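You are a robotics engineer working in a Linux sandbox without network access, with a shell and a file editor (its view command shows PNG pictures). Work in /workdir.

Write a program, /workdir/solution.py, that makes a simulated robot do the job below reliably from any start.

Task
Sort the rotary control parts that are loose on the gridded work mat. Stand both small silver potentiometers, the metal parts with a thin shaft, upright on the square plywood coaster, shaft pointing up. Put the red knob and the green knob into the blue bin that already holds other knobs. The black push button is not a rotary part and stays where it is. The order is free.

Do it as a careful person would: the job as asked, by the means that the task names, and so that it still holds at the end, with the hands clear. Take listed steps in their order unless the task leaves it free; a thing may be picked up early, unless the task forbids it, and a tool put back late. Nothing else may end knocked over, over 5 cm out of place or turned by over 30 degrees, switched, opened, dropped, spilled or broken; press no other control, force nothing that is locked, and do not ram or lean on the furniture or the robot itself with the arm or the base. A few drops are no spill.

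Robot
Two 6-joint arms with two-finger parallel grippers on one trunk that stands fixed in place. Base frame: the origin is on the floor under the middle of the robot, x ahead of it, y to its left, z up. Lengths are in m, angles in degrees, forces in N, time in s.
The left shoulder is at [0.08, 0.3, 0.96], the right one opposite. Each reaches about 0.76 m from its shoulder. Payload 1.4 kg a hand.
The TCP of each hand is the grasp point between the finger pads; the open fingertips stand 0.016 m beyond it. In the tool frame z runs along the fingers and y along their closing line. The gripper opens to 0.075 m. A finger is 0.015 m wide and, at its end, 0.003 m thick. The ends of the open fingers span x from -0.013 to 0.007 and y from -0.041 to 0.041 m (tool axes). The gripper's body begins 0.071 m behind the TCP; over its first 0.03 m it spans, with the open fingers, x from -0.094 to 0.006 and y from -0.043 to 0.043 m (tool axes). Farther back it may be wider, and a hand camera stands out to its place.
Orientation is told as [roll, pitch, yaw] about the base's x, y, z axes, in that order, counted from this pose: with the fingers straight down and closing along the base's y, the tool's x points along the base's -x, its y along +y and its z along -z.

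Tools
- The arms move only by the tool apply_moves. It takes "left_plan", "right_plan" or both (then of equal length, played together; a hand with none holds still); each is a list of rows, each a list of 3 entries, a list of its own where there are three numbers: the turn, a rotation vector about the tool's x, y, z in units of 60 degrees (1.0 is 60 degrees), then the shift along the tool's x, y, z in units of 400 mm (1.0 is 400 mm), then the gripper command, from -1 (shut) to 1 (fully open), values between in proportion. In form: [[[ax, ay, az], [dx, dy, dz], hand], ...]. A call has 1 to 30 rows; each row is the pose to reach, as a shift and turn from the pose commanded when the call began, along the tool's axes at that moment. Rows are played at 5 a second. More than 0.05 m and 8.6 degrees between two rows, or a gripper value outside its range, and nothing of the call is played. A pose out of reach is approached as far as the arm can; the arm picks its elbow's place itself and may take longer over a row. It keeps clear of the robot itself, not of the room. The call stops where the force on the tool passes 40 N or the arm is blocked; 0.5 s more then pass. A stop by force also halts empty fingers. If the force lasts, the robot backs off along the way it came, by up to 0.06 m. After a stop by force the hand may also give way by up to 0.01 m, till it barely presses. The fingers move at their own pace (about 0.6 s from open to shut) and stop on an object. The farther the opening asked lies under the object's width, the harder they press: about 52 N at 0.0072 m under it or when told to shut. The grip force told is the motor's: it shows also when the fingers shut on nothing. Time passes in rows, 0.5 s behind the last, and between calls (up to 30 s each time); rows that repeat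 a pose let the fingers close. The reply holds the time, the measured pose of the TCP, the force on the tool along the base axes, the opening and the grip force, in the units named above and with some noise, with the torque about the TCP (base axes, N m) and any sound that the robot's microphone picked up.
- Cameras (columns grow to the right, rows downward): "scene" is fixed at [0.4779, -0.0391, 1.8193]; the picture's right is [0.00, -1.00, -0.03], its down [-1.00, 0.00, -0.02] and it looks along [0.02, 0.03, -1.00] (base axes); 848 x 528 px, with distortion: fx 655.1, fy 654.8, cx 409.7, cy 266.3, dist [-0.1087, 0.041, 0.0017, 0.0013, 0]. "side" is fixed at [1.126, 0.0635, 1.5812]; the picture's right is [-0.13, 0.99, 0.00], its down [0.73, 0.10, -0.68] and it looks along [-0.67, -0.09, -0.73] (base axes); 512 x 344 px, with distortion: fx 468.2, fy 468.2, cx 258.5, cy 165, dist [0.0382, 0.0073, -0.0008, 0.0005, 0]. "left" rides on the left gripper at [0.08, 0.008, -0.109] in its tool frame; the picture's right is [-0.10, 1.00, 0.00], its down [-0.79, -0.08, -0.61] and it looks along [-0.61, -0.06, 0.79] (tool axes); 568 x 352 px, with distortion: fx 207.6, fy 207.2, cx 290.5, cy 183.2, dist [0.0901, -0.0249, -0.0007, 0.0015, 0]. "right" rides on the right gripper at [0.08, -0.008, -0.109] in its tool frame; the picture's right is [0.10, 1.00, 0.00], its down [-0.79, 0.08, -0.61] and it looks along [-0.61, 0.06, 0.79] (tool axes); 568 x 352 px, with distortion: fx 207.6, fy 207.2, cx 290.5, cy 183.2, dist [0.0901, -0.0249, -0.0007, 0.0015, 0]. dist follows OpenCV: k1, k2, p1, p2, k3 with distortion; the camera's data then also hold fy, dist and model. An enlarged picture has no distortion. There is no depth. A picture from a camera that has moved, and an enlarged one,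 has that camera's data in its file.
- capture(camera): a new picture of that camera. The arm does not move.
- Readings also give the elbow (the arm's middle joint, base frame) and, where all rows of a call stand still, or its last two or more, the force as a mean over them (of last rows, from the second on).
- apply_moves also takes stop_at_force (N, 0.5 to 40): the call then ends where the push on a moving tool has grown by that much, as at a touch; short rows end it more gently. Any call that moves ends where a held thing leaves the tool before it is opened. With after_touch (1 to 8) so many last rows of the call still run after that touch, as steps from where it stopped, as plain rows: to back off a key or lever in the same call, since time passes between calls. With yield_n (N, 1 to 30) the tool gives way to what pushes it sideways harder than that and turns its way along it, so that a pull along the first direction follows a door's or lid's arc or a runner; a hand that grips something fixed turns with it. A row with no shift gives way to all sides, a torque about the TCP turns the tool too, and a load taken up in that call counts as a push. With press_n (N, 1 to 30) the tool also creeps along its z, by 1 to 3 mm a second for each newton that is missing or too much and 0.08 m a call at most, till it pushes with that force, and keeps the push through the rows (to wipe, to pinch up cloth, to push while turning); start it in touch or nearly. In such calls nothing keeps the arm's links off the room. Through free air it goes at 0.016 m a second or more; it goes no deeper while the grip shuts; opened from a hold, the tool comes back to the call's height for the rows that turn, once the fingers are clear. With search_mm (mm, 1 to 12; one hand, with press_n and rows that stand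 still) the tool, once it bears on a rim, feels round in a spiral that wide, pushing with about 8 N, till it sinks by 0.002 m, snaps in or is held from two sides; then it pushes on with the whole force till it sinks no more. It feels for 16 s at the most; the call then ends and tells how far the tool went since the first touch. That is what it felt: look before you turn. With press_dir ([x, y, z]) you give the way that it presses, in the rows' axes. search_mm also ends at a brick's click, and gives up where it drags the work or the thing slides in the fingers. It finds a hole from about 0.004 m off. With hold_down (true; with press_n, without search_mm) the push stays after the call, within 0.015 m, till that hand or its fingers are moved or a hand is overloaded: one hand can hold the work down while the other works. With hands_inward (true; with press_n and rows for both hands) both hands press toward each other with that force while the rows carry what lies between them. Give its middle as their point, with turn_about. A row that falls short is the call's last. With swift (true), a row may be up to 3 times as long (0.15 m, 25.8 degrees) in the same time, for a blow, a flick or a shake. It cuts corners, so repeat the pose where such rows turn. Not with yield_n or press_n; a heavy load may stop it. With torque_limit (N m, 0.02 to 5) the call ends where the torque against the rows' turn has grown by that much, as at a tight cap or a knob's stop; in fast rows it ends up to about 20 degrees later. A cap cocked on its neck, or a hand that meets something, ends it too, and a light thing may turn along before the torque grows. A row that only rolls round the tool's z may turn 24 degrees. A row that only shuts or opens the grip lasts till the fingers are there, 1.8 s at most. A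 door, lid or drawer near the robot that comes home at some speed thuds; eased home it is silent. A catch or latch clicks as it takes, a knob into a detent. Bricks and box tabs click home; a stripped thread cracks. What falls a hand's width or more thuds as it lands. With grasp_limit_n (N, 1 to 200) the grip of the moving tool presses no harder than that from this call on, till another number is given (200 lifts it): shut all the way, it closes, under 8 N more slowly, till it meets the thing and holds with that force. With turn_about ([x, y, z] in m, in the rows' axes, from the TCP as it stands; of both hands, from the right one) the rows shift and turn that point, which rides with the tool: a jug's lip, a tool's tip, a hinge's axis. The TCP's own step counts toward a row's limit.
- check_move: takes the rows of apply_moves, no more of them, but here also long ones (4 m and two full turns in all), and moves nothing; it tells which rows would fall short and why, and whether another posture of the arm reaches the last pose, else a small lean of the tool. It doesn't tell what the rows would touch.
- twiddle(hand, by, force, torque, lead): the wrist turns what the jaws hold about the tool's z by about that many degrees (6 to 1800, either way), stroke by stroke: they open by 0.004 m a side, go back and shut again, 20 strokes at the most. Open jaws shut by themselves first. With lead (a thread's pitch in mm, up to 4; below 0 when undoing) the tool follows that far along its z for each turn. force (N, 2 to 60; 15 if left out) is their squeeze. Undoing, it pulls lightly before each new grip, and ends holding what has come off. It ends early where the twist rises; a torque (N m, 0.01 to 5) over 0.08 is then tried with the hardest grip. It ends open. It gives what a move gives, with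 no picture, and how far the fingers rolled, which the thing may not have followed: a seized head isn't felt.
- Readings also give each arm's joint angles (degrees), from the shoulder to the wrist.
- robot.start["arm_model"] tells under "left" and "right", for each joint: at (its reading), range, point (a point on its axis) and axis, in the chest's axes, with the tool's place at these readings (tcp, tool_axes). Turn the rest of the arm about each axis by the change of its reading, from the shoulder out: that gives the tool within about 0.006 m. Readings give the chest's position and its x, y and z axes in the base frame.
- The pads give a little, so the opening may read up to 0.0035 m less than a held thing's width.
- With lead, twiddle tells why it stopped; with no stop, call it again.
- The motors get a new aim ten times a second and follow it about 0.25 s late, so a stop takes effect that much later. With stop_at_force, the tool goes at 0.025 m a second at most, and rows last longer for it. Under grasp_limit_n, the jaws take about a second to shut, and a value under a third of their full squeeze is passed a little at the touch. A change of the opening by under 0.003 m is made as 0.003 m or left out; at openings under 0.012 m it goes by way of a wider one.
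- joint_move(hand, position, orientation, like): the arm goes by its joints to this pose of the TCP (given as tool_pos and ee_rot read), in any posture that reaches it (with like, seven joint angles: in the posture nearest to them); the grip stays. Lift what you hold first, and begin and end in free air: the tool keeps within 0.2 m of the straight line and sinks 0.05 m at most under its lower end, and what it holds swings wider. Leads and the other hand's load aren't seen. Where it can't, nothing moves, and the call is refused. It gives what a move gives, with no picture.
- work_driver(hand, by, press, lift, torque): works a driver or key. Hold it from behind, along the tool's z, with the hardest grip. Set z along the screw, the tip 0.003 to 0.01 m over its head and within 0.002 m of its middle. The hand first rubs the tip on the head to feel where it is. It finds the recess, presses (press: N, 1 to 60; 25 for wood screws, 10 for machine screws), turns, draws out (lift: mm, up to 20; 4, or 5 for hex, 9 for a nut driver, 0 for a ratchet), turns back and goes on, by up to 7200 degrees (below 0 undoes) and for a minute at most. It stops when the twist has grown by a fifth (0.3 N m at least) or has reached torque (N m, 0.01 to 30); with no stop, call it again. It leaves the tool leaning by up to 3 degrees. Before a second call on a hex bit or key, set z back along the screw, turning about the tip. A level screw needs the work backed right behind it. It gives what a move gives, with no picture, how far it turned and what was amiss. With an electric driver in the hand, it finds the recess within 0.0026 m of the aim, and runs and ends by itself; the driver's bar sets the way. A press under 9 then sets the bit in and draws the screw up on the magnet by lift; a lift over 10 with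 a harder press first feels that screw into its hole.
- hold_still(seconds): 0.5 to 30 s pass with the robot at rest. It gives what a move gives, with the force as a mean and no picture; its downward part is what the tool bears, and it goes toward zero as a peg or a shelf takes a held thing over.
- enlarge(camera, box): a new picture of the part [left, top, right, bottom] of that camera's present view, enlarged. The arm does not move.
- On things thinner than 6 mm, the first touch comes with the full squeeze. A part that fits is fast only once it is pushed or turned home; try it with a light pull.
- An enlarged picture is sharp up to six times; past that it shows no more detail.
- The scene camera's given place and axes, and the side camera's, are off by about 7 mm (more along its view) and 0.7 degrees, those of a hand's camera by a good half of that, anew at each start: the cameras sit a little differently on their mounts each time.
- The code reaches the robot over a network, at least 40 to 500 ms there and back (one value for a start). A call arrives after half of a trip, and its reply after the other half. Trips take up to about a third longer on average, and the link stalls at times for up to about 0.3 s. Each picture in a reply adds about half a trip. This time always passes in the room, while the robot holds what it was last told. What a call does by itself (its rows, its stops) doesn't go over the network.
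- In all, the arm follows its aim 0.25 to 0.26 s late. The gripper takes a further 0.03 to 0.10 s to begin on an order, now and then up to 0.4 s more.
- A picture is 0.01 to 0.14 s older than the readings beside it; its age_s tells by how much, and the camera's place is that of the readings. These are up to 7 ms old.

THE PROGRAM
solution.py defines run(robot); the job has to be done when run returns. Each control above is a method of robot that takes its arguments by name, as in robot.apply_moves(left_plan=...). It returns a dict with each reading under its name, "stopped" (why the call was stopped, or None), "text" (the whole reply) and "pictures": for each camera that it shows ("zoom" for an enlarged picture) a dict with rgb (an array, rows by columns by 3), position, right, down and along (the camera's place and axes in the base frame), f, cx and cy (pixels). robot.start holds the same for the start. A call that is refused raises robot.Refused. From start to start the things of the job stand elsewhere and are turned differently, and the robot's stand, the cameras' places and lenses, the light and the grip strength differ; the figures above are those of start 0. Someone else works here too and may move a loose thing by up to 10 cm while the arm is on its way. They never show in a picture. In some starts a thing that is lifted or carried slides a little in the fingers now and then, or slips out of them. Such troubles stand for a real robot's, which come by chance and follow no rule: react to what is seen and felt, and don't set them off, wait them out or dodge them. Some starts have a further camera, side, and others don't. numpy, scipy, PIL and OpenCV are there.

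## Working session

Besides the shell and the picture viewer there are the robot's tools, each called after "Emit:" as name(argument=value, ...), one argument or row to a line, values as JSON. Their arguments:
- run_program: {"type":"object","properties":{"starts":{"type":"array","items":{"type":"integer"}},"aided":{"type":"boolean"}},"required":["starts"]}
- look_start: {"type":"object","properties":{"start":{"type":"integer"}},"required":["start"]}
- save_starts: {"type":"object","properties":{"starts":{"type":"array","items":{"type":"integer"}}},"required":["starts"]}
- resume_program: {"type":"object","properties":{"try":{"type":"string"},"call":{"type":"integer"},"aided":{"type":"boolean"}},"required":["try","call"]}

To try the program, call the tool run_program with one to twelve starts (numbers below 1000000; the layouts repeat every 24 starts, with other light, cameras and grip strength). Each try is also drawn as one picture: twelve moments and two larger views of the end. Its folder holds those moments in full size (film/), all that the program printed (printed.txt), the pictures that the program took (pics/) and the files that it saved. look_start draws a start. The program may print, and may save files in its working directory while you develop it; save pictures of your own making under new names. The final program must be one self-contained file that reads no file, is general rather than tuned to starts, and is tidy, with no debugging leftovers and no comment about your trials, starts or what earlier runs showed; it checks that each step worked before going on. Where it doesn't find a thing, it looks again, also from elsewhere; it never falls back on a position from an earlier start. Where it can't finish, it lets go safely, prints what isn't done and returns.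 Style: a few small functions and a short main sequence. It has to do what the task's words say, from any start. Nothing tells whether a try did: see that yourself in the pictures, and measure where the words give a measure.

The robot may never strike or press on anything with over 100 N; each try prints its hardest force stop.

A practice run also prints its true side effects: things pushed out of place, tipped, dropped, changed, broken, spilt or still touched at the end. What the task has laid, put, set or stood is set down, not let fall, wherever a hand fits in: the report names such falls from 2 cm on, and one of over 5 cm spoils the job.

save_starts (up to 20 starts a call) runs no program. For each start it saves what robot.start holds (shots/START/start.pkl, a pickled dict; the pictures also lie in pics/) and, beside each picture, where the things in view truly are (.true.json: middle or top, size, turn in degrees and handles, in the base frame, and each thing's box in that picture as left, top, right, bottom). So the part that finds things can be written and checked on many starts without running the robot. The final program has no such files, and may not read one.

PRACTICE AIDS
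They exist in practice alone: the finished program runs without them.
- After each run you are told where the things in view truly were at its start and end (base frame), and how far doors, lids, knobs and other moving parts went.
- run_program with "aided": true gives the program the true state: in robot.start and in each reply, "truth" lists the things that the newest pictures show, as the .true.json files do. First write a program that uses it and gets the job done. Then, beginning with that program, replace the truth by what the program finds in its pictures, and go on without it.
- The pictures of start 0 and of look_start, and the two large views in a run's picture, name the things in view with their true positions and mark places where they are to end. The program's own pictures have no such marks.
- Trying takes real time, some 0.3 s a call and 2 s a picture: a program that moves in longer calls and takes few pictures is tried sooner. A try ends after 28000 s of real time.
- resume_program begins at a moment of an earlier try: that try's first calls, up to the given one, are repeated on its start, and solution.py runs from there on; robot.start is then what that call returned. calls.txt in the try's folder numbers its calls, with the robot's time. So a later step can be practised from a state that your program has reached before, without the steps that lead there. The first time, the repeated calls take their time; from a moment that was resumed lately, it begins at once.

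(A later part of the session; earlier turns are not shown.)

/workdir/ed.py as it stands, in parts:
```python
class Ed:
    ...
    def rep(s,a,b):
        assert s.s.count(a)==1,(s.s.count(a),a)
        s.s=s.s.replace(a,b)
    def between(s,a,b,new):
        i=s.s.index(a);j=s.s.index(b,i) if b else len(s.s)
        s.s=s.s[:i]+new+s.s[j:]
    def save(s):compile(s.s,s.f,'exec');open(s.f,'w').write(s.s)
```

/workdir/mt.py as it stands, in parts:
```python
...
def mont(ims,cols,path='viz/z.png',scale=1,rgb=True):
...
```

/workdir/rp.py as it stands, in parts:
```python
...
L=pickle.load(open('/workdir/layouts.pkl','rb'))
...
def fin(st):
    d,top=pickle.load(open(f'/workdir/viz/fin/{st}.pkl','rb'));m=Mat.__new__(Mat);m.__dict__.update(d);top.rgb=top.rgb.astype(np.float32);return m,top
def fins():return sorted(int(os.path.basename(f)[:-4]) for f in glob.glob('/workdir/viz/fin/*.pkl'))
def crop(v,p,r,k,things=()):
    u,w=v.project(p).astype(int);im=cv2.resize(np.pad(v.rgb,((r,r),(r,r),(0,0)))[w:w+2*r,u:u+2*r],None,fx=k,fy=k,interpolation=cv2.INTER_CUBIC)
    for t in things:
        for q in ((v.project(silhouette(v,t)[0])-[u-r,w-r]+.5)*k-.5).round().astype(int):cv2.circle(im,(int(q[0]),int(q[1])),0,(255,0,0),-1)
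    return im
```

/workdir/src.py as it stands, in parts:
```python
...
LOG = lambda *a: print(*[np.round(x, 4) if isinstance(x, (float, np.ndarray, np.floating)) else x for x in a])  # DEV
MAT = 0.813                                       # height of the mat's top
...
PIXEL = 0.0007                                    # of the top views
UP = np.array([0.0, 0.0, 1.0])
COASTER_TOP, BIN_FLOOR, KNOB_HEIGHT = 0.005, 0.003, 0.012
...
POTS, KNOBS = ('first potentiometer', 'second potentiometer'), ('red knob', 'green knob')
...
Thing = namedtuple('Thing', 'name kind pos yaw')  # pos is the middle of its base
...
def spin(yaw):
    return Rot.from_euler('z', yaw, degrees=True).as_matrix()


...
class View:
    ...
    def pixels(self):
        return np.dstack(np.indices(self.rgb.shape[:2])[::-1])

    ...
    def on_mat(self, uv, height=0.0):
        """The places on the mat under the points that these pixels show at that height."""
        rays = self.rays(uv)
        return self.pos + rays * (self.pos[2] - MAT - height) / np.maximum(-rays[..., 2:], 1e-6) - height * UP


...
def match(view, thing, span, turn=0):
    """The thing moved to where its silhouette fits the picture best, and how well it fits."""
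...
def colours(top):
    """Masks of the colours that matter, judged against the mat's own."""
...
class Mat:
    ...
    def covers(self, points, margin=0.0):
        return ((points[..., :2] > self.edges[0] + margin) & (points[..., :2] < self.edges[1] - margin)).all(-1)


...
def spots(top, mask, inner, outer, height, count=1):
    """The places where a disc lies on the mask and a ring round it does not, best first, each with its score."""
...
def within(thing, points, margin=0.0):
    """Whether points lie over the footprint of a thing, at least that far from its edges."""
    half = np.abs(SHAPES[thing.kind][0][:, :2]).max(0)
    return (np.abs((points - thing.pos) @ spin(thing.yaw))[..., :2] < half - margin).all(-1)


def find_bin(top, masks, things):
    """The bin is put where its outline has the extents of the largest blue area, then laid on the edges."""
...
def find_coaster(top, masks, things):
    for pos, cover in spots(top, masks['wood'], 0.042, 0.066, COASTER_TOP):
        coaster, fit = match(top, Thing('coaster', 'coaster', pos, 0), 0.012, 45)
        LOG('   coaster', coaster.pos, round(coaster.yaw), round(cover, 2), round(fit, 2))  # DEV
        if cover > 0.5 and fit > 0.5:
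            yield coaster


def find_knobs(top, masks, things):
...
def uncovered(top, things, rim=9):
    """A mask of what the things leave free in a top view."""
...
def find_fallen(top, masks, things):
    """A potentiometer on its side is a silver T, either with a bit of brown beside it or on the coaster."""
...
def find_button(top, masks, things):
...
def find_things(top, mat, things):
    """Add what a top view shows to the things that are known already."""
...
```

```bash
cd /workdir && cat rp.py t9.py mk_co.py sm.py e5.py build.py ed.py; ls viz/fin runs; nproc
```

```text
"""replay saved pictures"""
import glob,json,os,pickle,cv2,numpy as np,src
from src import *
L=pickle.load(open('/workdir/layouts.pkl','rb'))
def pic(f):
    j=json.load(open(f[:-4]+'.json'));j['rgb']=cv2.imread(f)[:,:,::-1];return j
def groups(d):
    """scene surveys: lists of files"""
    G=[];first=None
    for f in sorted(glob.glob(d+'/pics/*_zoom.png'),key=lambda f:int(os.path.basename(f).split('_')[0])):
        j=json.load(open(f[:-4]+'.json'))
        if j['position'][2]<1.4:continue
        key=(j['cx'],j['cy'])
        if first is None:first=key
        if key==first:G.append([])
        G[-1].append(f)
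    return G
class Fake:
    def __init__(s,d):s.start=dict(pictures=dict(scene=pic(d+'/pics/000_scene.png')));s.G=groups(d)
def tops(d,which=None):
    r=Fake(d);state=dict(i=0)
    class M(Mat):
        def look(m):return top_view([View(pic(f)).moved(m.turn,m.shift) for f in r.G[state['i']]])
    m=M(r)
    for i in (range(len(r.G)) if which is None else which):
        state['i']=i;yield m,m.look()
def start_of(d):return int(d.rstrip('/').split('start')[-1])
def fin(st):
    d,top=pickle.load(open(f'/workdir/viz/fin/{st}.pkl','rb'));m=Mat.__new__(Mat);m.__dict__.update(d);top.rgb=top.rgb.astype(np.float32);return m,top
def fins():return sorted(int(os.path.basename(f)[:-4]) for f in glob.glob('/workdir/viz/fin/*.pkl'))
def crop(v,p,r,k,things=()):
    u,w=v.project(p).astype(int);im=cv2.resize(np.pad(v.rgb,((r,r),(r,r),(0,0)))[w:w+2*r,u:u+2*r],None,fx=k,fy=k,interpolation=cv2.INTER_CUBIC)
    for t in things:
        for q in ((v.project(silhouette(v,t)[0])-[u-r,w-r]+.5)*k-.5).round().astype(int):cv2.circle(im,(int(q[0]),int(q[1])),0,(255,0,0),-1)
    return im
from rp import *
import sys
OUT=[];src.LOG=lambda *a:OUT.append(a)
for st in fins() if len(sys.argv)<2 else map(int,sys.argv[1:]):
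    m,top=fin(st);l=L[st%24];OUT.clear();T=find_things(top,m,{})
    G=lambda k:[a for a in OUT if k in a[0] or k==str(a[1])]
    b=G('bin')[0];off=G('button')[0][1][:2]-l['btn']
    pots=' '.join(f"{'c' if p[2]>.815 else ''}{p[3]*100:.0f}/{p[4]*100:.0f}" for p in G('pots')[0][1])
    co=G('coaster')[0]
    line=f"{st} bin {((b[1][:2]-off-l['bin'])*1e3).round()} {b[4]:.2f} co {co[4]:.2f} k {G('red')[0][-1]:.2f} {G('green')[0][-1]:.2f} btn {G('button')[0][2]} {pots}"
    f=G('fallen')
    if not f:
        OUT.clear();T2={('x' if k==POTS[1] else k):t for k,t in T.items()};mk=colours(top);mk['brown']=mk['brown']*m.covers(top.on_mat(top.pixels()),-.008);list(find_fallen(top,mk,T2));line+=f" T0 {G('fallen')[0][-1]}"
    else:line+=' T '+str([(a[1][:2].round(3)-off,a[2],a[3]) for a in f])
    print(line.replace('array',''),flush=True)
# cache final top views: viz/fin/<start>.pkl
from rp import *
import sys
src.LOG=lambda *a:0
os.makedirs('viz/fin',exist_ok=True)
for d in [x for a in sys.argv[1:] for x in sorted(glob.glob(a))]:
    for m,top in tops(d,[len(groups(d))-1]):
        top.rgb=top.rgb.round().astype(np.uint8)
        pickle.dump((dict(edges=m.edges,crossing=m.crossing),top),open(f'viz/fin/{start_of(d)}.pkl','wb'))
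"""short summary of runs: sm.py 016 [-v]"""
import sys,glob,re
for d in sorted(glob.glob(f'/workdir/runs/{sys.argv[1]}_*'),key=lambda d:int(d.split('start')[-1])):
    out=[];t=open(d+'/printed.txt').read()
    for l in t.splitlines():
        l=l.strip();w=l.replace('potentiometer','pot').replace('[',' ').replace(']',' ').split()
        if not w:continue
        if w[0]=='JOB':out.append(f"| {w[1][0]}{w[3][0]} {float(w[-1]):.0f}")
        elif w[0]=='confirm':out.append(f"{w[-5][0]}{float(w[-4])*100:.0f}")
        elif w[:2]==['set','down']:
            if max(abs(float(x)) for x in w[2:])>2.9:out.append('sd('+','.join(w[2:])+')')
        elif w[0]=='cell':
            if any(float(x) for x in w[1:3]) and float(w[5])>float(w[6])+.5:out.append('CELL('+','.join(w[1:])+')')
        elif w[0]=='locate:':
            i=w.index('tcp');m=max(abs(float(x)) for x in w[i+1:i+4])
            if m>6 and out:out.append(f'loc{m:.0f}')
        elif w[0] in('Looking','Giving','SEARCH','Not','Traceback','FALLEN','Turning'):out.append('<'+' '.join(w)[:110].replace('Looking again: ','')+'>')
        elif w[:2]==['All','four']:out.append('OK')
    print(d.split('start')[-1],*out)
def run(robot):
    rng = np.random.default_rng(int(robot.start['pictures']['scene']['position'][0] * 1e4))
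    arms = [Arm(robot, hand) for hand in ('left', 'right')]
    for arm in arms:
        park(arm, [])
    mat = Mat(robot)
    things = find_things(mat.look(), mat, {})
    arm = arms[0]
    calibrate(arm, mat, things.values())
    truth = lambda: [t for t in robot.capture(camera='scene')['truth'] if 'potent' in str(t)]
    print('TRUTH', truth())
    for name in POTS:
        for k in range(5):
            thing = things[name]
            others = [t for t in things.values() if t is not thing]
            spots = thing.pos[None]
            job = best_job(arm, thing, others, None, spots, *placings(arm, HOLDS['pot'], spots, np.zeros(1), others))
            try:
                pick_up(job, mat, things)
            except Trouble as t:
                print('DROP fail', t)
                back_out(job, things)
                break
            pos, rot = arm.pose()
            if k < 4:
                lift = (0, 0.01, 0.02, 0.03)[k]
                arm.move(arm.joints(backed_off(pos, rot, lift) + [0, -0.02 * (-1) ** k, 0], rot))
                g = arm.joints(backed_off(pos, rot, lift) + [0, 0.04 * (-1) ** k, 0], rot)
                arm.opening = 0.012
                arm.move(g)
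            else:
                q = arm.q.copy()
                q[5] = np.radians(105 * rng.choice([-1, 1]))
                r = arm.pose(q)[1]
                arm.move(arm.joints(backed_off(pos, rot, 0.0), r))
                arm.grip(0.03)
            robot.hold_still(seconds=1)
            arm.look()
            park(arm, things.values())
            tr = truth()
            print('DROP', name, k, [(t.get('middle'), t.get('size')) for t in tr])
            if k < 4:
                new = find_things(mat.look(), mat, {})
                near = [new[n] for n in POTS if n in new and np.linalg.norm(new[n].pos - thing.pos) < 0.06]
                if not near:
                    break
                things[name] = min(near, key=lambda t: np.linalg.norm(t.pos - thing.pos))._replace(name=name)
    print('TRUTH', truth())
    mat.look()
    print(' ' * 3000)
import sys,re
mode=sys.argv[1] if len(sys.argv)>1 else 'dev'
s=open('/workdir/src.py').read()
if mode=='final':s=''.join(l for l in s.splitlines(True) if not l.rstrip().endswith('# DEV'))
for extra in sys.argv[2:]:s+='\n\n'+open(extra).read()
compile(s,'solution.py','exec');open('/workdir/solution.py','w').write(s);print(len(s.splitlines()),'lines')
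class Ed:
    def __init__(s,f='/workdir/src.py'):s.f=f;s.s=open(f).read()
    def rep(s,a,b):
        assert s.s.count(a)==1,(s.s.count(a),a)
        s.s=s.s.replace(a,b)
    def between(s,a,b,new):
        i=s.s.index(a);j=s.s.index(b,i) if b else len(s.s)
        s.s=s.s[:i]+new+s.s[j:]
    def save(s):compile(s.s,s.f,'exec');open(s.f,'w').write(s.s)
runs:
003_start0
004_start0
005_start0
006_start0
007_start0
007_start18
007_start20
007_start23
008_start50
008_start53
008_start54
008_start57
008_start58
008_start59
008_start62
008_start63
008_start67
008_start69
008_start70
008_start71
009_start0
009_start50
009_start62
010_start0
010_start50
011_start50
012_start50
013_start50
013_start62
014_start0
015_start101
015_start105
015_start106
015_start110
015_start119
015_start98
016_start121
016_start122
016_start127
016_start128
016_start129
016_start133
016_start134
016_start135
016_start136
016_start137
016_start139
016_start141
017_start144
017_start145
017_start150

viz/fin:
0.pkl
101.pkl
105.pkl
106.pkl
110.pkl
119.pkl
121.pkl
122.pkl
127.pkl
128.pkl
129.pkl
133.pkl
134.pkl
135.pkl
136.pkl
137.pkl
139.pkl
141.pkl
144.pkl
145.pkl
98.pkl
2
```

```bash
cd /workdir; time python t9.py
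```

```text
0 bin [-1.  1.] 0.67 co 0.74 k 0.55 0.57 btn [(0.51, 0.9), (0.09, 0.55)] c99/45 c99/40 T0 0.32
98 bin [-0.  1.] 0.68 co 0.64 k 0.10 0.53 btn [(0.47, 0.87), (0.15, 0.75)] c100/40 c100/28 T0 0.7
101 bin [0. 0.] 0.64 co 0.70 k 0.61 0.56 btn [(0.49, 0.93), (0.15, 0.51)] c98/33 c96/36 T0 0.74
105 bin [-3. -0.] 0.68 co 0.78 k 0.34 0.51 btn [(0.43, 0.71), (0.13, 0.52)] c96/44 c95/40 T0 0.42
106 bin [-1.  0.] 0.66 co 0.73 k 0.57 0.55 btn [(0.48, 0.91), (0.07, 0.69)] c90/38 c89/39 T0 0.65
110 bin [0. 1.] 0.61 co 0.73 k 0.59 0.49 btn [(0.45, 0.71), (0.16, 0.76)] c100/36 c100/36 T0 0.74
119 bin [-0.  0.] 0.68 co 0.77 k 0.61 0.56 btn [(0.5, 0.94), (0.14, 0.49)] c100/45 c100/44 T0 0.65
121 bin [-1.  0.] 0.62 co 0.68 k 0.58 0.52 btn [(0.52, 0.93), (0.12, 0.49)] c100/41 c100/42 T0 0.64
122 bin [-0.  1.] 0.61 co 0.71 k 0.59 0.55 btn [(0.54, 0.87), (0.14, 0.4)] c100/49 c98/39 T0 0.67
127 bin [-0.  1.] 0.66 co 0.66 k 0.60 0.55 btn [(0.47, 0.84), (0.16, 0.77)] c100/39 c100/32 T0 0.83
128 bin [-10.   4.] 0.78 co 0.68 k 0.60 0.55 btn [(0.2, 0.67), (0.07, 0.69)] c98/45 c97/45 T0 0.65
129 bin [-1.  0.] 0.60 co 0.78 k 0.51 0.44 btn [(0.48, 0.9), (0.07, 0.77)] c95/43 c94/38 T0 0.18
133 bin [14.  1.] 0.58 co 0.69 k 0.59 0.58 btn [(0.14, 0.75), (0.14, 0.66)] c100/37 c100/45 T0 0.59
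134 bin [-1.  1.] 0.62 co 0.68 k 0.60 0.56 btn [(0.51, 0.89), (0.17, 0.7)] c100/41 c100/43 T0 0.68
135 bin [-1.  0.] 0.66 co 0.68 k 0.60 0.44 btn [(0.55, 0.91), (0.13, 0.59)] c100/44 c100/52 T0 0.87
136 bin [-3.  1.] 0.57 co 0.67 k 0.59 0.51 btn [(0.49, 0.88), (0.13, 0.59)] c100/36 c99/34 T0 0.52
137 bin [0. 0.] 0.74 co 0.68 k 0.59 0.52 btn [(0.52, 0.87), (0.15, 0.59)] c100/45 c100/40 T0 0.73
139 bin [-0.  1.] 0.70 co 0.66 k 0.58 0.48 btn [(0.47, 0.89), (0.09, 0.46)] c99/42 c98/40 T0 0.89
141 bin [14. -0.] 0.63 co 0.71 k 0.58 0.55 btn [(0.14, 0.77), (0.14, 0.74)] c92/41 c92/41 T0 0.72
144 bin [-1.  0.] 0.65 co 0.76 k 0.56 0.51 btn [(0.51, 0.9), (0.15, 0.66)]  T [(([0.53513777, 0.2018294 ]), 80, 0.74), (([0.53313777, 0.0278294 ]), 50, 0.47)]
145 bin [2. 1.] 0.60 co 0.62 k 0.56 0.50 btn [(0.47, 0.83), (0.15, 0.78)]  T [(([0.52116598, 0.28151476]), 90, 0.81), (([0.73916598, 0.30051476]), 0, 0.62)]
real	1m47.420s
user	1m37.412s
sys	0m9.643s
```

```bash
cd /workdir && cat > t11.py <<'E'
from rp import *
from mt import mont
src.LOG=lambda *a:0
ims=[]
for st in (128,133,141,121,105,110):
    m,top=fin(st);l=L[st%24]
    masks=colours(top)
    T={}
    for t in find_bin(top,masks,T):T['bin']=t
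    off=T['bin'].pos[:2]-l['bin']
    p=np.r_[l['btn']+off,MAT]
    print(st,p,l['btn'])
    ims.append(crop(top,p+.018*UP,45,4,[Thing('b','button',p,0)]))
    ims.append(crop(top,p+.018*UP,45,4))
mont(ims,4)
E
python t11.py; cat mt.py
```

```text
128 [ 0.56450589 -0.04679865  0.813     ] [ 0.566 -0.05 ]
133 [0.56968069 0.00150163 0.813     ] [0.566 0.   ]
141 [0.55773492 0.12165711 0.813     ] [0.555 0.124]
121 [ 0.55597774 -0.00390297  0.813     ] [ 0.555 -0.006]
105 [0.59754318 0.19280447 0.813     ] [0.605 0.192]
110 [ 0.61246738 -0.08808258  0.813     ] [ 0.605 -0.088]
import numpy as np, cv2
def mont(ims,cols,path='viz/z.png',scale=1,rgb=True):
    h=max(i.shape[0] for i in ims);w=max(i.shape[1] for i in ims);rows=-(-len(ims)//cols)
    M=np.zeros((rows*h,cols*w,3),np.uint8)
    for k,i in enumerate(ims):
        if i.ndim==2:i=np.dstack([i]*3)
        M[k//cols*h:k//cols*h+i.shape[0],k%cols*w:k%cols*w+i.shape[1]]=np.clip(i,0,255)
    if scale!=1:M=cv2.resize(M,None,fx=scale,fy=scale,interpolation=cv2.INTER_AREA if scale<1 else cv2.INTER_CUBIC)
    cv2.imwrite(path,M[:,:,::-1] if rgb else M)
```

View /workdir/viz/z.png

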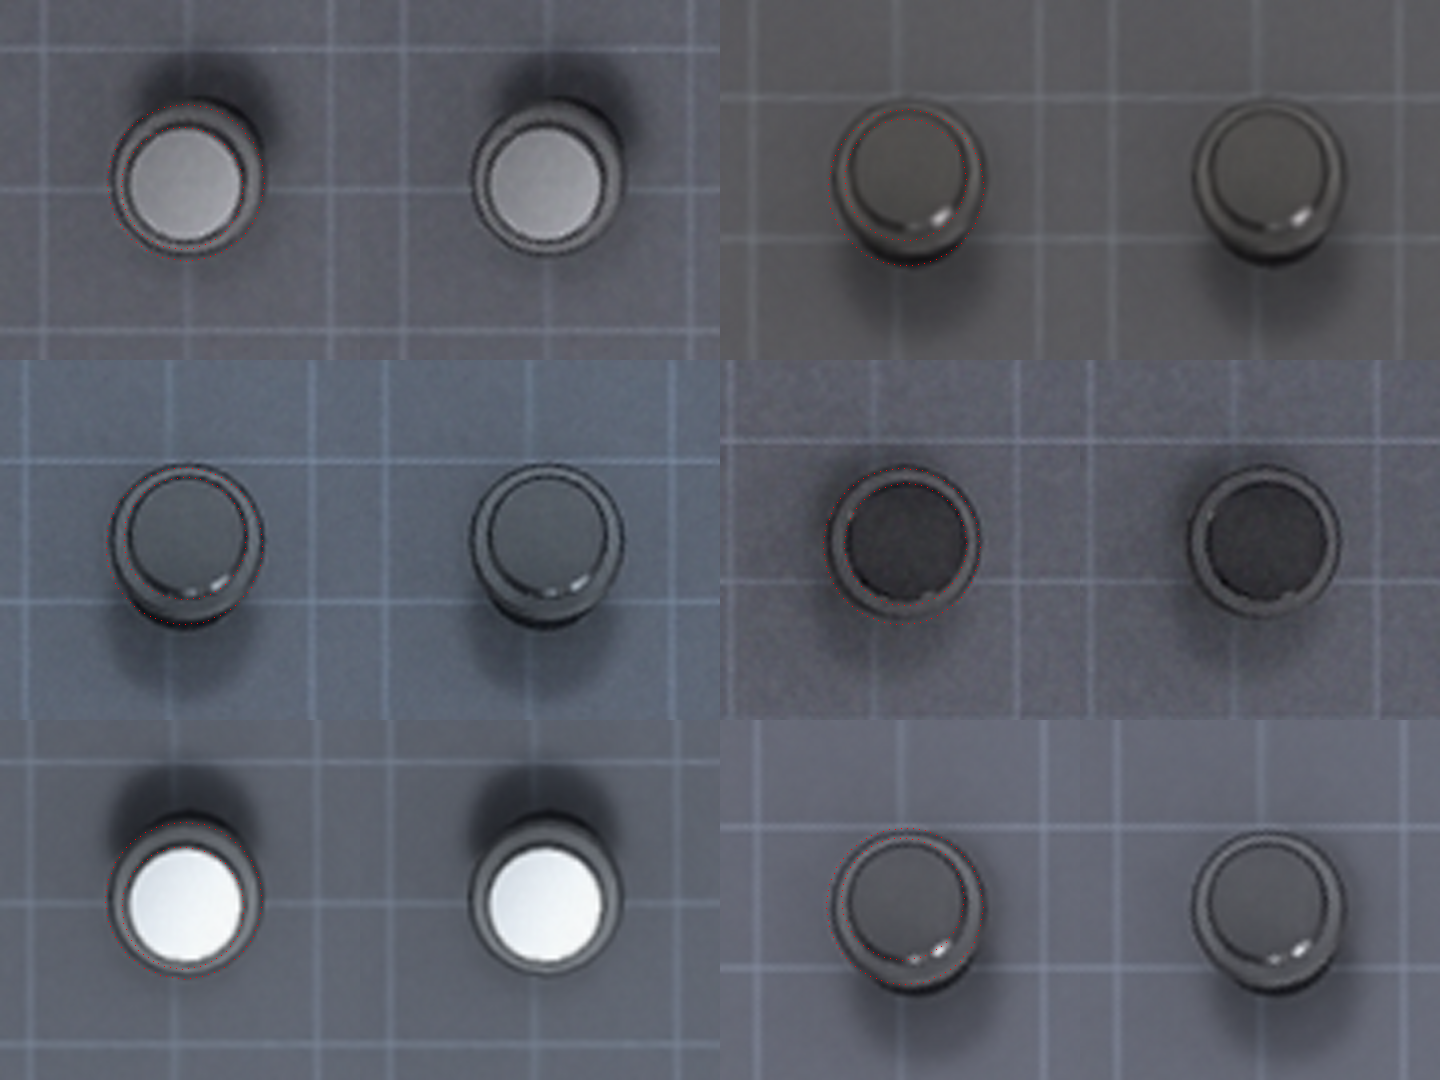

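```bash
cd /workdir && cat > t11.py <<'E'
from rp import *
from mt import mont
src.LOG=lambda *a:0
ims=[]
for st in fins():
    m,top=fin(st);l=L[st%24]
    masks=colours(top)
    T={}
    for t in find_bin(top,masks,T):T['bin']=t
    for t in find_coaster(top,masks,T):T['co']=t
    for t in find_knobs(top,masks,T):T[t.name]=t
    off=T['bin'].pos[:2]-l['bin']
    p=np.r_[l['btn']+off,MAT]
    g=top.rgb.mean(2);g=cv2.GaussianBlur(g,(0,0),.6)
    hat=cv2.morphologyEx(g,cv2.MORPH_CLOSE,np.ones((7,7)))
    dark=g<.85*hat
    free=uncovered(top,T.values())*m.covers(top.on_mat(top.pixels()),-.008)
    filled=ndi.binary_fill_holes(ndi.binary_closing(dark&free,iterations=2))
    out=[]
    for mk,span in ((np.maximum(masks['black'],filled)*free,.012),(masks['black']*free,.016),(filled,.008)):
        found = [(*match(top, Thing('button', 'button', pos, 0), span), cover) for pos, cover in spots(top, mk, 0.012, 0.02, 0.018, 5)]
        found.sort(key=lambda f:-f[1]-f[2])
        out.append(f"{np.linalg.norm(found[0][0].pos-p)*1e3:.0f}mm {found[0][1]:.2f}/{found[0][2]:.2f} {found[1][1]:.2f}/{found[1][2]:.2f}")
    print(st,' | '.join(out),flush=True)
E
time python t11.py
```

```text
0 2mm 0.51/0.92 0.24/0.53 | 1mm 0.50/0.90 0.16/0.51 | 303mm 0.24/0.53 0.13/0.51
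98 1mm 0.46/0.88 0.15/0.74 | 1mm 0.46/0.87 0.15/0.75 | 297mm 0.22/0.45 0.24/0.42
101 0mm 0.48/0.93 0.22/0.49 | 1mm 0.48/0.93 0.14/0.51 | 305mm 0.22/0.42 0.19/0.40
105 0mm 0.55/0.80 0.24/0.46 | 1mm 0.55/0.71 0.13/0.52 | 306mm 0.25/0.45 0.20/0.43
106 1mm 0.47/0.92 0.07/0.69 | 0mm 0.47/0.91 0.26/0.69 | 411mm 0.20/0.45 0.21/0.43
110 2mm 0.45/0.96 0.16/0.75 | 138mm 0.16/0.76 0.13/0.71 | 1mm 0.45/1.00 0.21/0.43
119 1mm 0.50/0.94 0.23/0.49 | 0mm 0.50/0.94 0.19/0.56 | 417mm 0.21/0.44 0.24/0.40
121 1mm 0.50/0.94 0.22/0.55 | 1mm 0.51/0.93 0.20/0.51 | 409mm 0.21/0.43 0.21/0.41
122 0mm 0.53/0.87 0.22/0.50 | 1mm 0.54/0.87 0.15/0.40 | 303mm 0.24/0.43 0.21/0.41
127 1mm 0.45/0.86 0.16/0.76 | 1mm 0.45/0.84 0.16/0.77 | 298mm 0.22/0.46 0.16/0.45
128 0mm 0.51/0.70 0.27/0.53 | 0mm 0.50/0.67 0.13/0.69 | 0mm 0.51/0.44 0.21/0.47
129 1mm 0.48/0.91 0.07/0.77 | 1mm 0.48/0.90 0.18/0.77 | 303mm 0.24/0.52 0.25/0.42
133 14mm 0.14/0.72 0.16/0.66 | 14mm 0.14/0.75 0.15/0.66 | 301mm 0.23/0.46 0.25/0.41
134 1mm 0.51/0.91 0.17/0.70 | 1mm 0.50/0.89 0.17/0.70 | 301mm 0.23/0.47 0.19/0.44
135 1mm 0.54/0.95 0.24/0.51 | 1mm 0.53/0.91 0.15/0.59 | 303mm 0.24/0.51 0.23/0.44
136 3mm 0.49/0.96 0.21/0.57 | 4mm 0.48/0.88 0.19/0.57 | 3mm 0.49/1.00 0.21/0.40
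137 0mm 0.50/0.88 0.22/0.57 | 1mm 0.48/0.87 0.14/0.59 | 300mm 0.22/0.57 0.19/0.47
139 1mm 0.46/0.89 0.23/0.50 | 0mm 0.45/0.89 0.11/0.44 | 292mm 0.24/0.43 0.19/0.45
141 14mm 0.14/0.75 0.14/0.74 | 14mm 0.15/0.77 0.14/0.74 | 300mm 0.22/0.45 0.25/0.41
144 1mm 0.52/0.92 0.15/0.66 | 1mm 0.51/0.90 0.14/0.66 | 303mm 0.22/0.46 0.21/0.39
145 1mm 0.49/0.96 0.15/0.77 | 1mm 0.49/0.83 0.15/0.78 | 2mm 0.46/1.00 0.21/0.51
real	0m38.626s
user	0m37.273s
sys	0m1.396s
```

```bash
cd /workdir && cat > t11.py <<'E'
from rp import *
from mt import mont
src.LOG=lambda *a:0
ims=[]
for st in fins():
    m,top=fin(st);l=L[st%24]
    masks=colours(top)
    T={}
    for t in find_bin(top,masks,T):T['bin']=t
    for t in find_coaster(top,masks,T):T['co']=t
    for t in find_knobs(top,masks,T):T[t.name]=t
    off=T['bin'].pos[:2]-l['bin']
    p=np.r_[l['btn']+off,MAT]
    free=uncovered(top,T.values())*m.covers(top.on_mat(top.pixels()),-.008)
    out=[f"{match(top, Thing('button', 'button', p, 0), .005)[1]:.2f}"]
    g=np.log(cv2.GaussianBlur(top.rgb.mean(2),(0,0),.8)+15)
    gy,gx=np.gradient(g);d=(gx+1j*gy)**2/(gx**2+gy**2+.02**2)
    y,x=np.mgrid[-24:25,-24:25];r=np.hypot(x,y)*PIXEL
    k=((r>.009)&(r<.015))*np.exp(-2j*np.arctan2(y,x));k/=abs(k).sum()
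    sc=(cv2.filter2D(d.real,-1,k.real)-cv2.filter2D(d.imag,-1,k.imag))*free
    for i in range(3):
        _,s,_,uv=cv2.minMaxLoc(sc);cv2.circle(sc,uv,25,0,-1);q=top.on_mat(uv,.018)
        out.append(f"{np.linalg.norm(q-p)*1e3:.0f}mm {s:.2f} {match(top, Thing('button', 'button', q, 0), .003)[1]:.2f}")
    print(st,' | '.join(out),flush=True)
E
time python t11.py
```

```text
0 0.51 | 1mm 0.73 0.51 | 603mm 0.39 0.21 | 627mm 0.36 0.21
98 0.47 | 1mm 0.67 0.45 | 479mm 0.39 0.23 | 428mm 0.36 0.19
101 0.50 | 1mm 0.69 0.50 | 475mm 0.38 0.23 | 258mm 0.34 0.28
105 0.55 | 1mm 0.76 0.56 | 478mm 0.38 0.21 | 303mm 0.38 0.24
106 0.48 | 1mm 0.72 0.47 | 316mm 0.42 0.27 | 364mm 0.41 0.28
110 0.44 | 2mm 0.70 0.45 | 601mm 0.43 0.25 | 479mm 0.40 0.23
119 0.50 | 1mm 0.69 0.51 | 326mm 0.39 0.23 | 337mm 0.38 0.20
121 0.52 | 1mm 0.70 0.52 | 619mm 0.36 0.18 | 257mm 0.36 0.30
122 0.54 | 1mm 0.75 0.54 | 315mm 0.40 0.26 | 476mm 0.38 0.23
127 0.43 | 1mm 0.70 0.43 | 477mm 0.36 0.20 | 454mm 0.36 0.20
128 0.52 | 1mm 0.71 0.51 | 600mm 0.40 0.25 | 618mm 0.38 0.22
129 0.48 | 2mm 0.70 0.48 | 475mm 0.39 0.23 | 366mm 0.37 0.23
133 0.44 | 1mm 0.65 0.43 | 479mm 0.40 0.23 | 254mm 0.38 0.27
134 0.51 | 2mm 0.70 0.51 | 601mm 0.40 0.22 | 670mm 0.38 0.25
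135 0.56 | 1mm 0.73 0.56 | 477mm 0.36 0.22 | 256mm 0.34 0.29
136 0.49 | 3mm 0.69 0.49 | 478mm 0.38 0.23 | 575mm 0.35 0.20
137 0.52 | 1mm 0.69 0.52 | 598mm 0.39 0.24 | 612mm 0.37 0.22
139 0.47 | 1mm 0.57 0.48 | 378mm 0.33 0.18 | 405mm 0.33 0.23
141 0.44 | 0mm 0.68 0.44 | 475mm 0.37 0.21 | 371mm 0.35 0.21
144 0.52 | 1mm 0.74 0.52 | 316mm 0.43 0.29 | 364mm 0.41 0.28
145 0.47 | 1mm 0.71 0.48 | 601mm 0.40 0.27 | 599mm 0.37 0.25
real	0m36.062s
user	0m34.165s
sys	0m1.676s
```

```bash
cd /workdir && cat > p.py <<'E'
from ed import Ed
e=Ed()
e.between("def find_button(","def find_things(",'''def find_button(top, masks, things):
    """The button may look as grey as the mat, so it is told by its edges, which run in circles."""
    gy, gx = np.gradient(np.log(cv2.GaussianBlur(top.rgb.mean(2), (0, 0), 0.8) + 15))
    edges = (gx + 1j * gy) ** 2 / (gx ** 2 + gy ** 2 + 0.02 ** 2)
    offsets = (np.arange(-24, 25) + 1j * np.arange(-24, 25)[:, None]) * PIXEL
    band = (abs(abs(offsets) - 0.012) < 0.003) * np.exp(2j * np.angle(offsets))
    scores = (cv2.filter2D(edges.real, -1, band.real) + cv2.filter2D(edges.imag, -1, band.imag)) / abs(band).sum()
    _, score, _, uv = cv2.minMaxLoc(scores * mat_area * uncovered(top, things.values()))
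    button, fit = match(top, Thing('button', 'button', top.on_mat(uv, 0.018), 0), 0.003)
    LOG('   button', button.pos, [round(score, 2), round(float(fit), 2)])  # DEV
    if score > 0.45 and fit > 0.33:
        yield button


'''.replace('mat_area',"masks['bench']"))
e.rep("""                black=np.maximum(5 * (0.95 - local), ndi.minimum_filter(local, 9) > 1.2),
""","")
e.rep("""    for colour, margin in (('wood', 0), ('brown', -0.008), ('silver', -0.025), ('black', -0.008)):
""","""    masks['bench'] = mat.covers(places, -0.008)
    for colour, margin in (('wood', 0), ('brown', -0.008), ('silver', -0.025)):
""")
e.rep("if fit > 0.5 and np.median","if fit > 0.35 and np.median")
e.rep("if cover > 0.5 and fit > 0.5:","if cover > 0.5 and fit > 0.35:")
e.rep("if cover > 0.2 and fit > 0.35:","if cover > 0.2 and fit > 0.22:")
e.save()
E
python p.py; cat > t11.py <<'E'
from rp import *
from mt import mont
OUT=[];src.LOG=lambda *a:OUT.append(a)
ims=[]
for st in (98,101,110,127,135,139,137,144,145):
    m,top=fin(st);OUT.clear();T=find_things(top,m,{})
    if st<144:
        OUT.clear();T2={('x' if k==POTS[1] else k):t for k,t in T.items()};mk=colours(top);mk['brown']=mk['brown']*m.covers(top.on_mat(top.pixels()),-.008);list(find_fallen(top,mk,T2))
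    f=[a for a in OUT if 'fallen' in a[0]]
    for a in f[:1 if st<144 else 2]:
        t=Thing('p','fallen',a[1],a[2]);ims.append(crop(top,a[1]+.009*UP,55,3,[t]));print(st,a)
mont(ims,4)
E
python t11.py
```

```text
98 ('   fallen', array([0.76847658, 0.26532089, 0.813     ]), 210, 0.7)
101 ('   fallen', array([0.76002826, 0.30755191, 0.813     ]), 180, 0.74)
110 ('   fallen', array([0.76838895, 0.09886072, 0.813     ]), 210, 0.74)
127 ('   fallen', array([0.77398835, 0.23233062, 0.813     ]), 40, 0.83)
135 ('   fallen', array([0.75407963, 0.23919103, 0.813     ]), 180, 0.87)
139 ('   fallen', array([0.75648008, 0.28065606, 0.813     ]), 180, 0.89)
137 ('   fallen', array([0.75866918, 0.06857103, 0.813     ]), 180, 0.73)
144 ('   fallen', array([0.54233006, 0.20921314, 0.813     ]), 80, 0.74)
144 ('   fallen', array([0.53955489, 0.03507089, 0.813     ]), 50, 0.47)
145 ('   fallen', array([0.52621267, 0.28186075, 0.813     ]), 90, 0.81)
145 ('   fallen', array([0.74390275, 0.30057933, 0.813     ]), 0, 0.62)
```

View /workdir/viz/z.png

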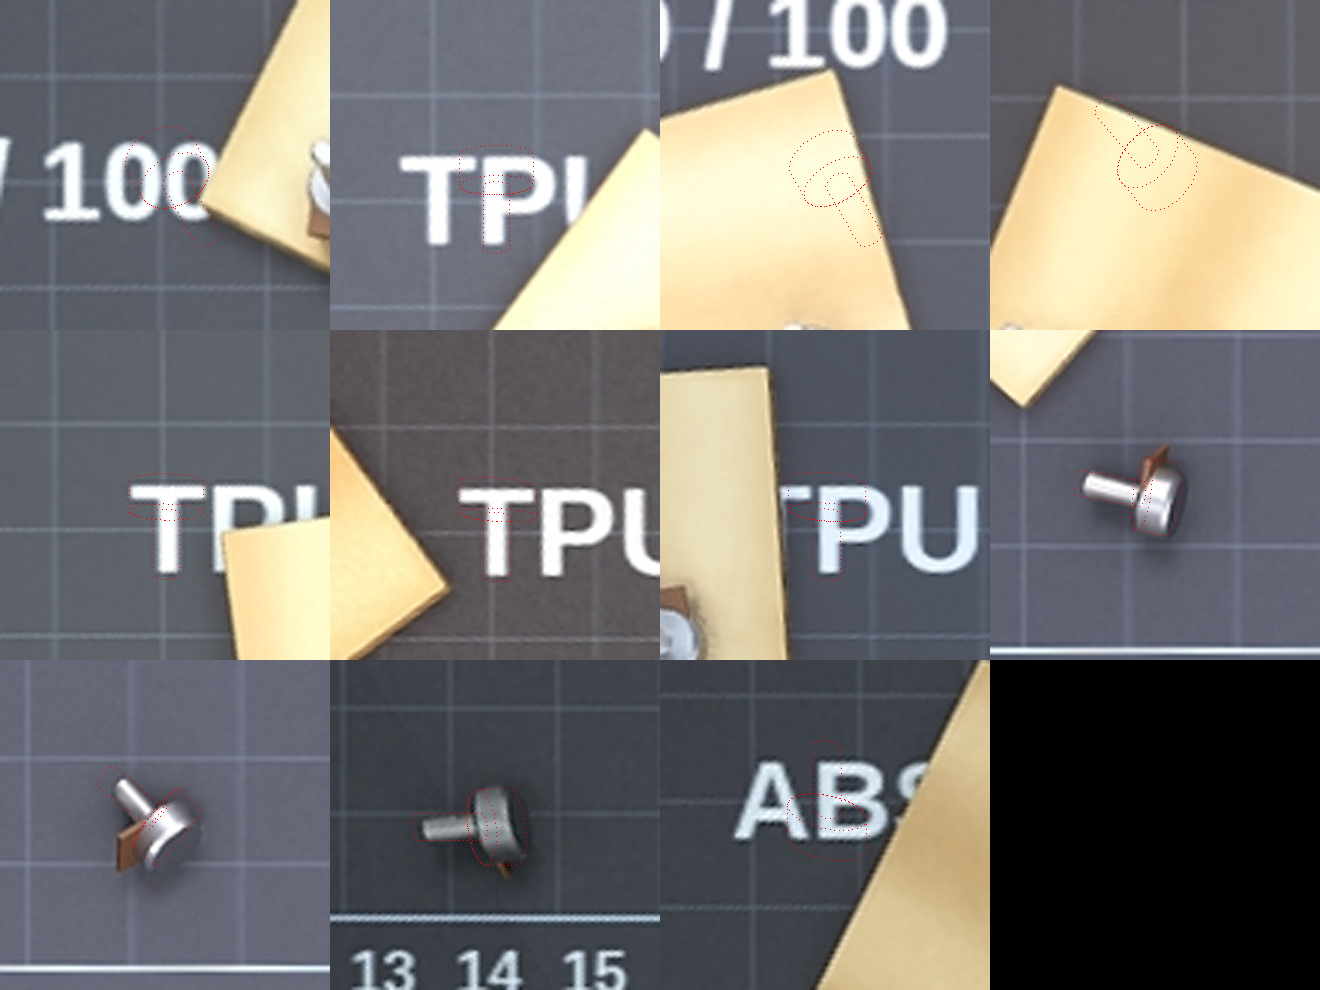

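```bash
cd /workdir && cat > t11.py <<'E'
from rp import *
from mt import mont
import time
OUT=[];src.LOG=lambda *a:OUT.append(a)
ims=[]
C=[(144,(.5423,.2092)),(144,(.5396,.035)),(145,(.5262,.2819)),(145,(.7439,.3006)),(139,(.7565,.2807)),(135,(.754,.239))]
for st,p in C:
    m,top=fin(st);t0=time.time()
    t,f=match(top,Thing('p','fallen',np.r_[p,MAT]+[.003,-.003,0],0),.012,180)
    u,g=match(top,Thing('p','pot',np.r_[p,MAT],0),.009)
    print(st,t.pos,t.yaw,round(f,2),'upright',round(g,2),time.time()-t0)
    ims.append(crop(top,t.pos+.009*UP,40,4,[t]))
for st in (0,101,110,127):
    m,top=fin(st);T=find_things(top,m,{})
    for n in POTS[:1]+('button',):
        t,f=match(top,T[n]._replace(kind='fallen'),.012,180);print(st,n,round(f,2))
    ims.append(crop(top,t.pos+.009*UP,40,4,[t]))
mont(ims,4)
E
python t11.py
```

```text
144 [0.5444 0.2161 0.813 ] 165.6 0.29 upright 0.19 0.35119104385375977
144 [0.5354 0.0437 0.813 ] 91.8 0.26 upright 0.16 0.33338379859924316
145 [0.5277 0.2801 0.813 ] 97.2 0.3 upright 0.19 0.3577456474304199
145 [0.7508 0.294  0.813 ] 19.8 0.3 upright 0.31 0.3776862621307373
139 [0.7547 0.2795 0.813 ] 1.8000000000000007 0.3 upright 0.17 0.3496696949005127
135 [0.7447 0.2375 0.813 ] 91.8 0.37 upright 0.19 0.34742307662963867
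0 first potentiometer 0.26
0 button 0.26
101 first potentiometer 0.19
101 button 0.19
110 first potentiometer 0.2
110 button 0.2
127 first potentiometer 0.28
127 button 0.23
```

View /workdir/viz/z.png

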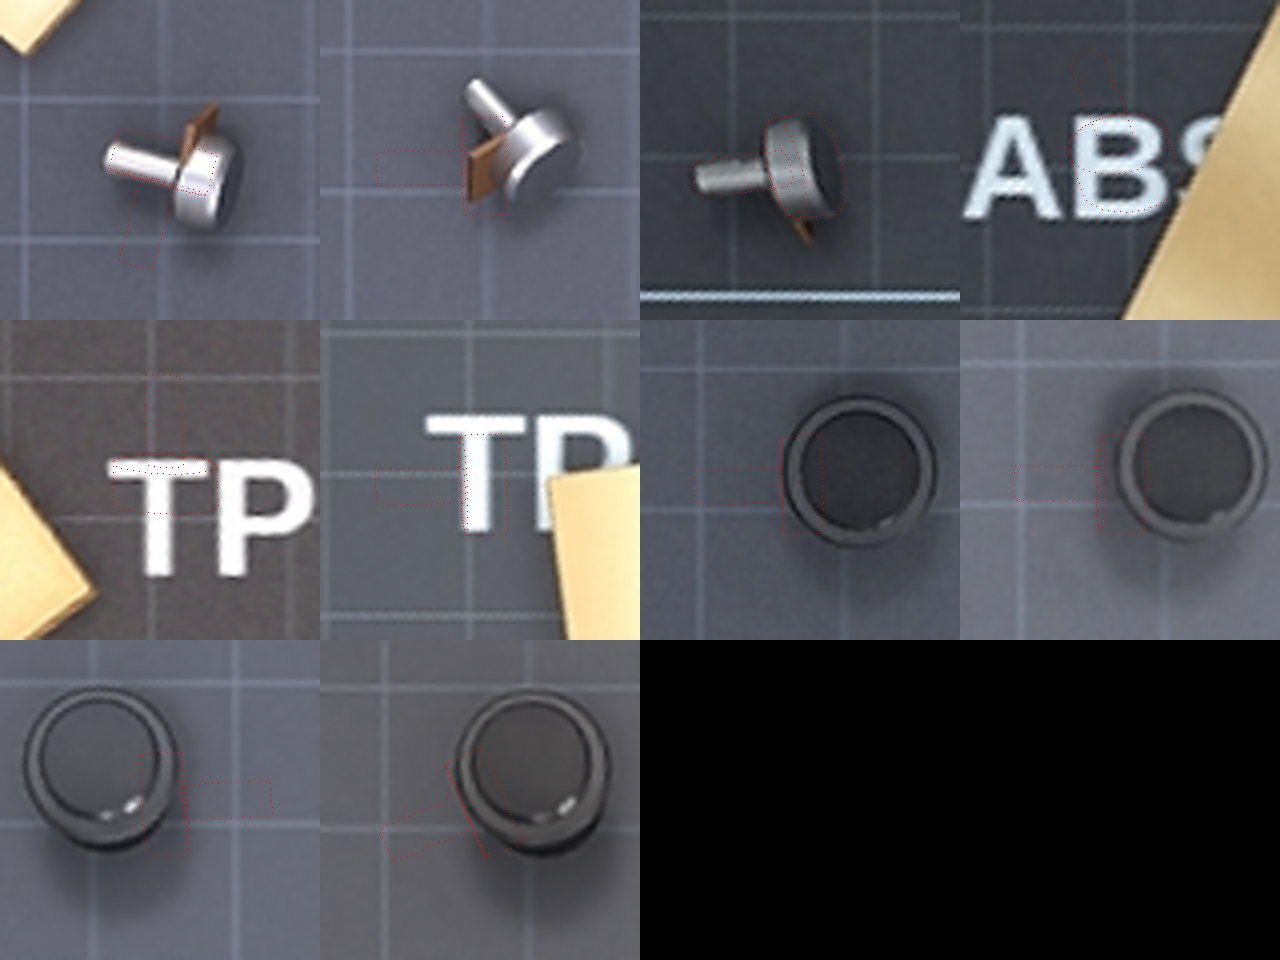

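```bash
cd /workdir && cat > p.py <<'E'
from ed import Ed
e=Ed()
e.between("def find_fallen(","def find_button(",'''def find_fallen(top, masks, things):
    """A potentiometer on its side is a silver T: by its brown tab on the mat, or by some edges on the coaster."""
    if POTS[1] in things:
        return
    free, wood = uncovered(top, things.values()), np.zeros_like(masks['busy'])
    silver = masks['silver'] * free
    if 'coaster' in things:
        wood = within(things['coaster'], top.on_mat(top.pixels(), COASTER_TOP), 0.003)
        wood &= uncovered(top, [thing for thing in things.values() if thing.kind != 'coaster'])
        silver = silver + wood * 12 * (masks['cold'] / np.median(masks['cold'][wood]) - 1.04)
    likely = ndi.maximum_filter(ndi.minimum_filter(masks['brown'] & free, 2), 45) | ndi.maximum_filter(masks['busy'] & wood, 9)
    scores = []
    for yaw in range(0, 360, 10):
        x, y = np.tensordot(spin(yaw)[:2, :2].T, np.mgrid[33:-34:-1, 33:-34:-1] * PIXEL * 1000, 1)
        shaft, body = (abs(x - 11) < 7) & (abs(y) < 2), (abs(x) < 2.5) & (abs(y) < 7)
        beside = (abs(x - 15) < 7) & (abs(y) < 8) & ((abs(y) > 4.5) | (x > 20.5)) | (abs(x + 10) < 1.5) & (abs(y) < 7)
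        kernel = (shaft / shaft.sum() + body / body.sum()) / 2 - beside / beside.sum()
        scores.append(cv2.filter2D(np.clip(silver, 0, 1).astype(np.float32), -1, kernel) * likely)
    best, yaws = np.max(scores, axis=0), 10 * np.argmax(scores, axis=0)
    for _ in POTS:
        _, score, _, (u, v) = cv2.minMaxLoc(best)
        cv2.circle(best, (u, v), 25, 0, -1)
        base = COASTER_TOP * wood[v, u]
        LOG('   fallen', top.on_mat((u, v), base + 0.009), yaws[v, u], round(score, 2))  # DEV
        if score > 0.4:
            yield Thing('pot', 'fallen', top.on_mat((u, v), base + 0.009) + base * UP, yaws[v, u])


''')
e.save()
E
python p.py; cat > t9.py <<'E'
from rp import *
import sys
OUT=[];src.LOG=lambda *a:OUT.append(a)
for st in fins() if len(sys.argv)<2 else map(int,sys.argv[1:]):
    m,top=fin(st);l=L[st%24];OUT.clear();T=find_things(top,m,{})
    G=lambda k:[a for a in OUT if k in a[0] or k==str(a[1])]
    b=G('bin')[0];off=G('button')[0][1][:2]-l['btn']
    pots=' '.join(f"{'c' if p[2]>.815 else ''}{p[3]*100:.0f}/{p[4]*100:.0f}" for p in G('pots')[0][1])
    co=G('coaster')[0]
    line=f"{st} bin {((b[1][:2]-off-l['bin'])*1e3).round()} {b[4]:.2f} co {co[4]:.2f} k {G('red')[0][-1]:.2f} {G('green')[0][-1]:.2f} btn {G('button')[0][2]} {pots}"
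    f=G('fallen')
    if not f:
        OUT.clear();T2={('x' if k==POTS[1] else k):t for k,t in T.items()};mk=colours(top);P=top.on_mat(top.pixels());mk['brown']=mk['brown']*m.covers(P,-.008);mk['silver']=mk['silver']*m.covers(P,-.025);list(find_fallen(top,mk,T2));line+=f" T0 {G('fallen')[0][1:]}"
    else:line+=' T '+str([(a[1][:2].round(3)-off,a[2],a[3]) for a in f])
    print(line.replace('array',''),flush=True)
E
python t9.py
```

```text
0 bin [-1.  0.] 0.67 co 0.74 k 0.55 0.57 btn [0.73, 0.51] c99/45 c99/40 T0 (([0.64519579, 0.22973655, 0.813     ]), 30, 0.05)
98 bin [0. 1.] 0.68 co 0.64 k 0.10 0.53 btn [0.67, 0.45] c100/40 c100/28 T0 (([0.75736107, 0.17874018, 0.813     ]), 270, 0.22)
101 bin [-0.  0.] 0.64 co 0.70 k 0.61 0.56 btn [0.69, 0.5] c98/33 c96/36 T0 (([0.72138514, 0.2822281 , 0.813     ]), 70, 0.04)
105 bin [ 0. -0.] 0.68 co 0.78 k 0.34 0.51 btn [0.76, 0.56] c96/44 c95/40 T0 (([0.6994856 , 0.33807909, 0.813     ]), 350, 0.17)
106 bin [-0.  1.] 0.66 co 0.73 k 0.57 0.55 btn [0.72, 0.47] c90/38 c89/39 T0 (([0.69851378, 0.35543873, 0.813     ]), 300, 0.04)
110 bin [2. 1.] 0.61 co 0.73 k 0.59 0.49 btn [0.7, 0.45] c100/36 c100/36 T0 (([0.70353052, 0.12921999, 0.813     ]), 270, 0.26)
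119 bin [-1.  0.] 0.68 co 0.77 k 0.61 0.56 btn [0.69, 0.51] c100/45 c100/44 T0 (([0.74006462, 0.19667738, 0.813     ]), 90, 0.18)
121 bin [-1.  0.] 0.62 co 0.68 k 0.58 0.52 btn [0.7, 0.52] c100/41 c100/42 T0 (([0.67211277, 0.22895957, 0.813     ]), 310, 0.33)
122 bin [-0.  0.] 0.61 co 0.71 k 0.59 0.55 btn [0.75, 0.54] c100/49 c98/39 T0 (([0.75854141, 0.1889896 , 0.813     ]), 240, 0.11)
127 bin [1. 1.] 0.66 co 0.66 k 0.60 0.55 btn [0.7, 0.43] c100/39 c100/32 T0 (([0.72229243, 0.20751657, 0.813     ]), 260, 0.31)
128 bin [-0. -0.] 0.78 co 0.68 k 0.60 0.55 btn [0.71, 0.51] c98/45 c97/45 T0 (([0.68350777, 0.18115377, 0.813     ]), 200, 0.27)
129 bin [-0.  0.] 0.60 co 0.78 k 0.51 0.44 btn [0.7, 0.48] c95/43 c94/38 T0 (([0.66243877, 0.32575993, 0.813     ]), 180, 0.04)
133 bin [-2.  2.] 0.58 co 0.69 k 0.59 0.58 btn [0.65, 0.43] c100/37 c100/45 T0 (([ 0.52166672, -0.49802615,  0.813     ]), 120, 0.2)
134 bin [-1.  1.] 0.62 co 0.68 k 0.60 0.56 btn [0.7, 0.51] c100/41 c100/43 T0 (([0.75385487, 0.11368453, 0.813     ]), 30, 0.09)
135 bin [0. 0.] 0.66 co 0.68 k 0.60 0.44 btn [0.73, 0.56] c100/44 c100/52 T0 (([0.66877718, 0.20153715, 0.813     ]), 240, 0.25)
136 bin [-3.  1.] 0.57 co 0.67 k 0.59 0.51 btn [0.69, 0.49] c100/36 c99/34 T0 (([0.64022527, 0.04813162, 0.813     ]), 150, 0.17)
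137 bin [0. 0.] 0.74 co 0.68 k 0.59 0.52 btn [0.69, 0.52] c100/45 c100/40 T0 (([0.74219888, 0.09539191, 0.813     ]), 280, 0.23)
139 bin [-0.  0.] 0.70 co 0.66 k 0.58 0.48 btn [0.57, 0.48] c99/42 c98/40 T0 (([0.77278286, 0.34852179, 0.813     ]), 30, 0.17)
141 bin [-1.  2.] 0.63 co 0.71 k 0.58 0.55 btn [0.68, 0.44] c92/41 c92/41 T0 (([0.73553981, 0.26192573, 0.813     ]), 100, 0.05)
144 bin [-1.  0.] 0.65 co 0.76 k 0.56 0.51 btn [0.74, 0.52]  T [(([0.53501224, 0.2017294 ]), 80, 0.74), (([0.53301224, 0.0277294 ]), 50, 0.47)]
145 bin [2. 1.] 0.60 co 0.62 k 0.56 0.50 btn [0.71, 0.48]  T [(([0.52107537, 0.2818282 ]), 90, 0.81), (([0.49807537, 0.2788282 ]), 180, 0.35)]
```

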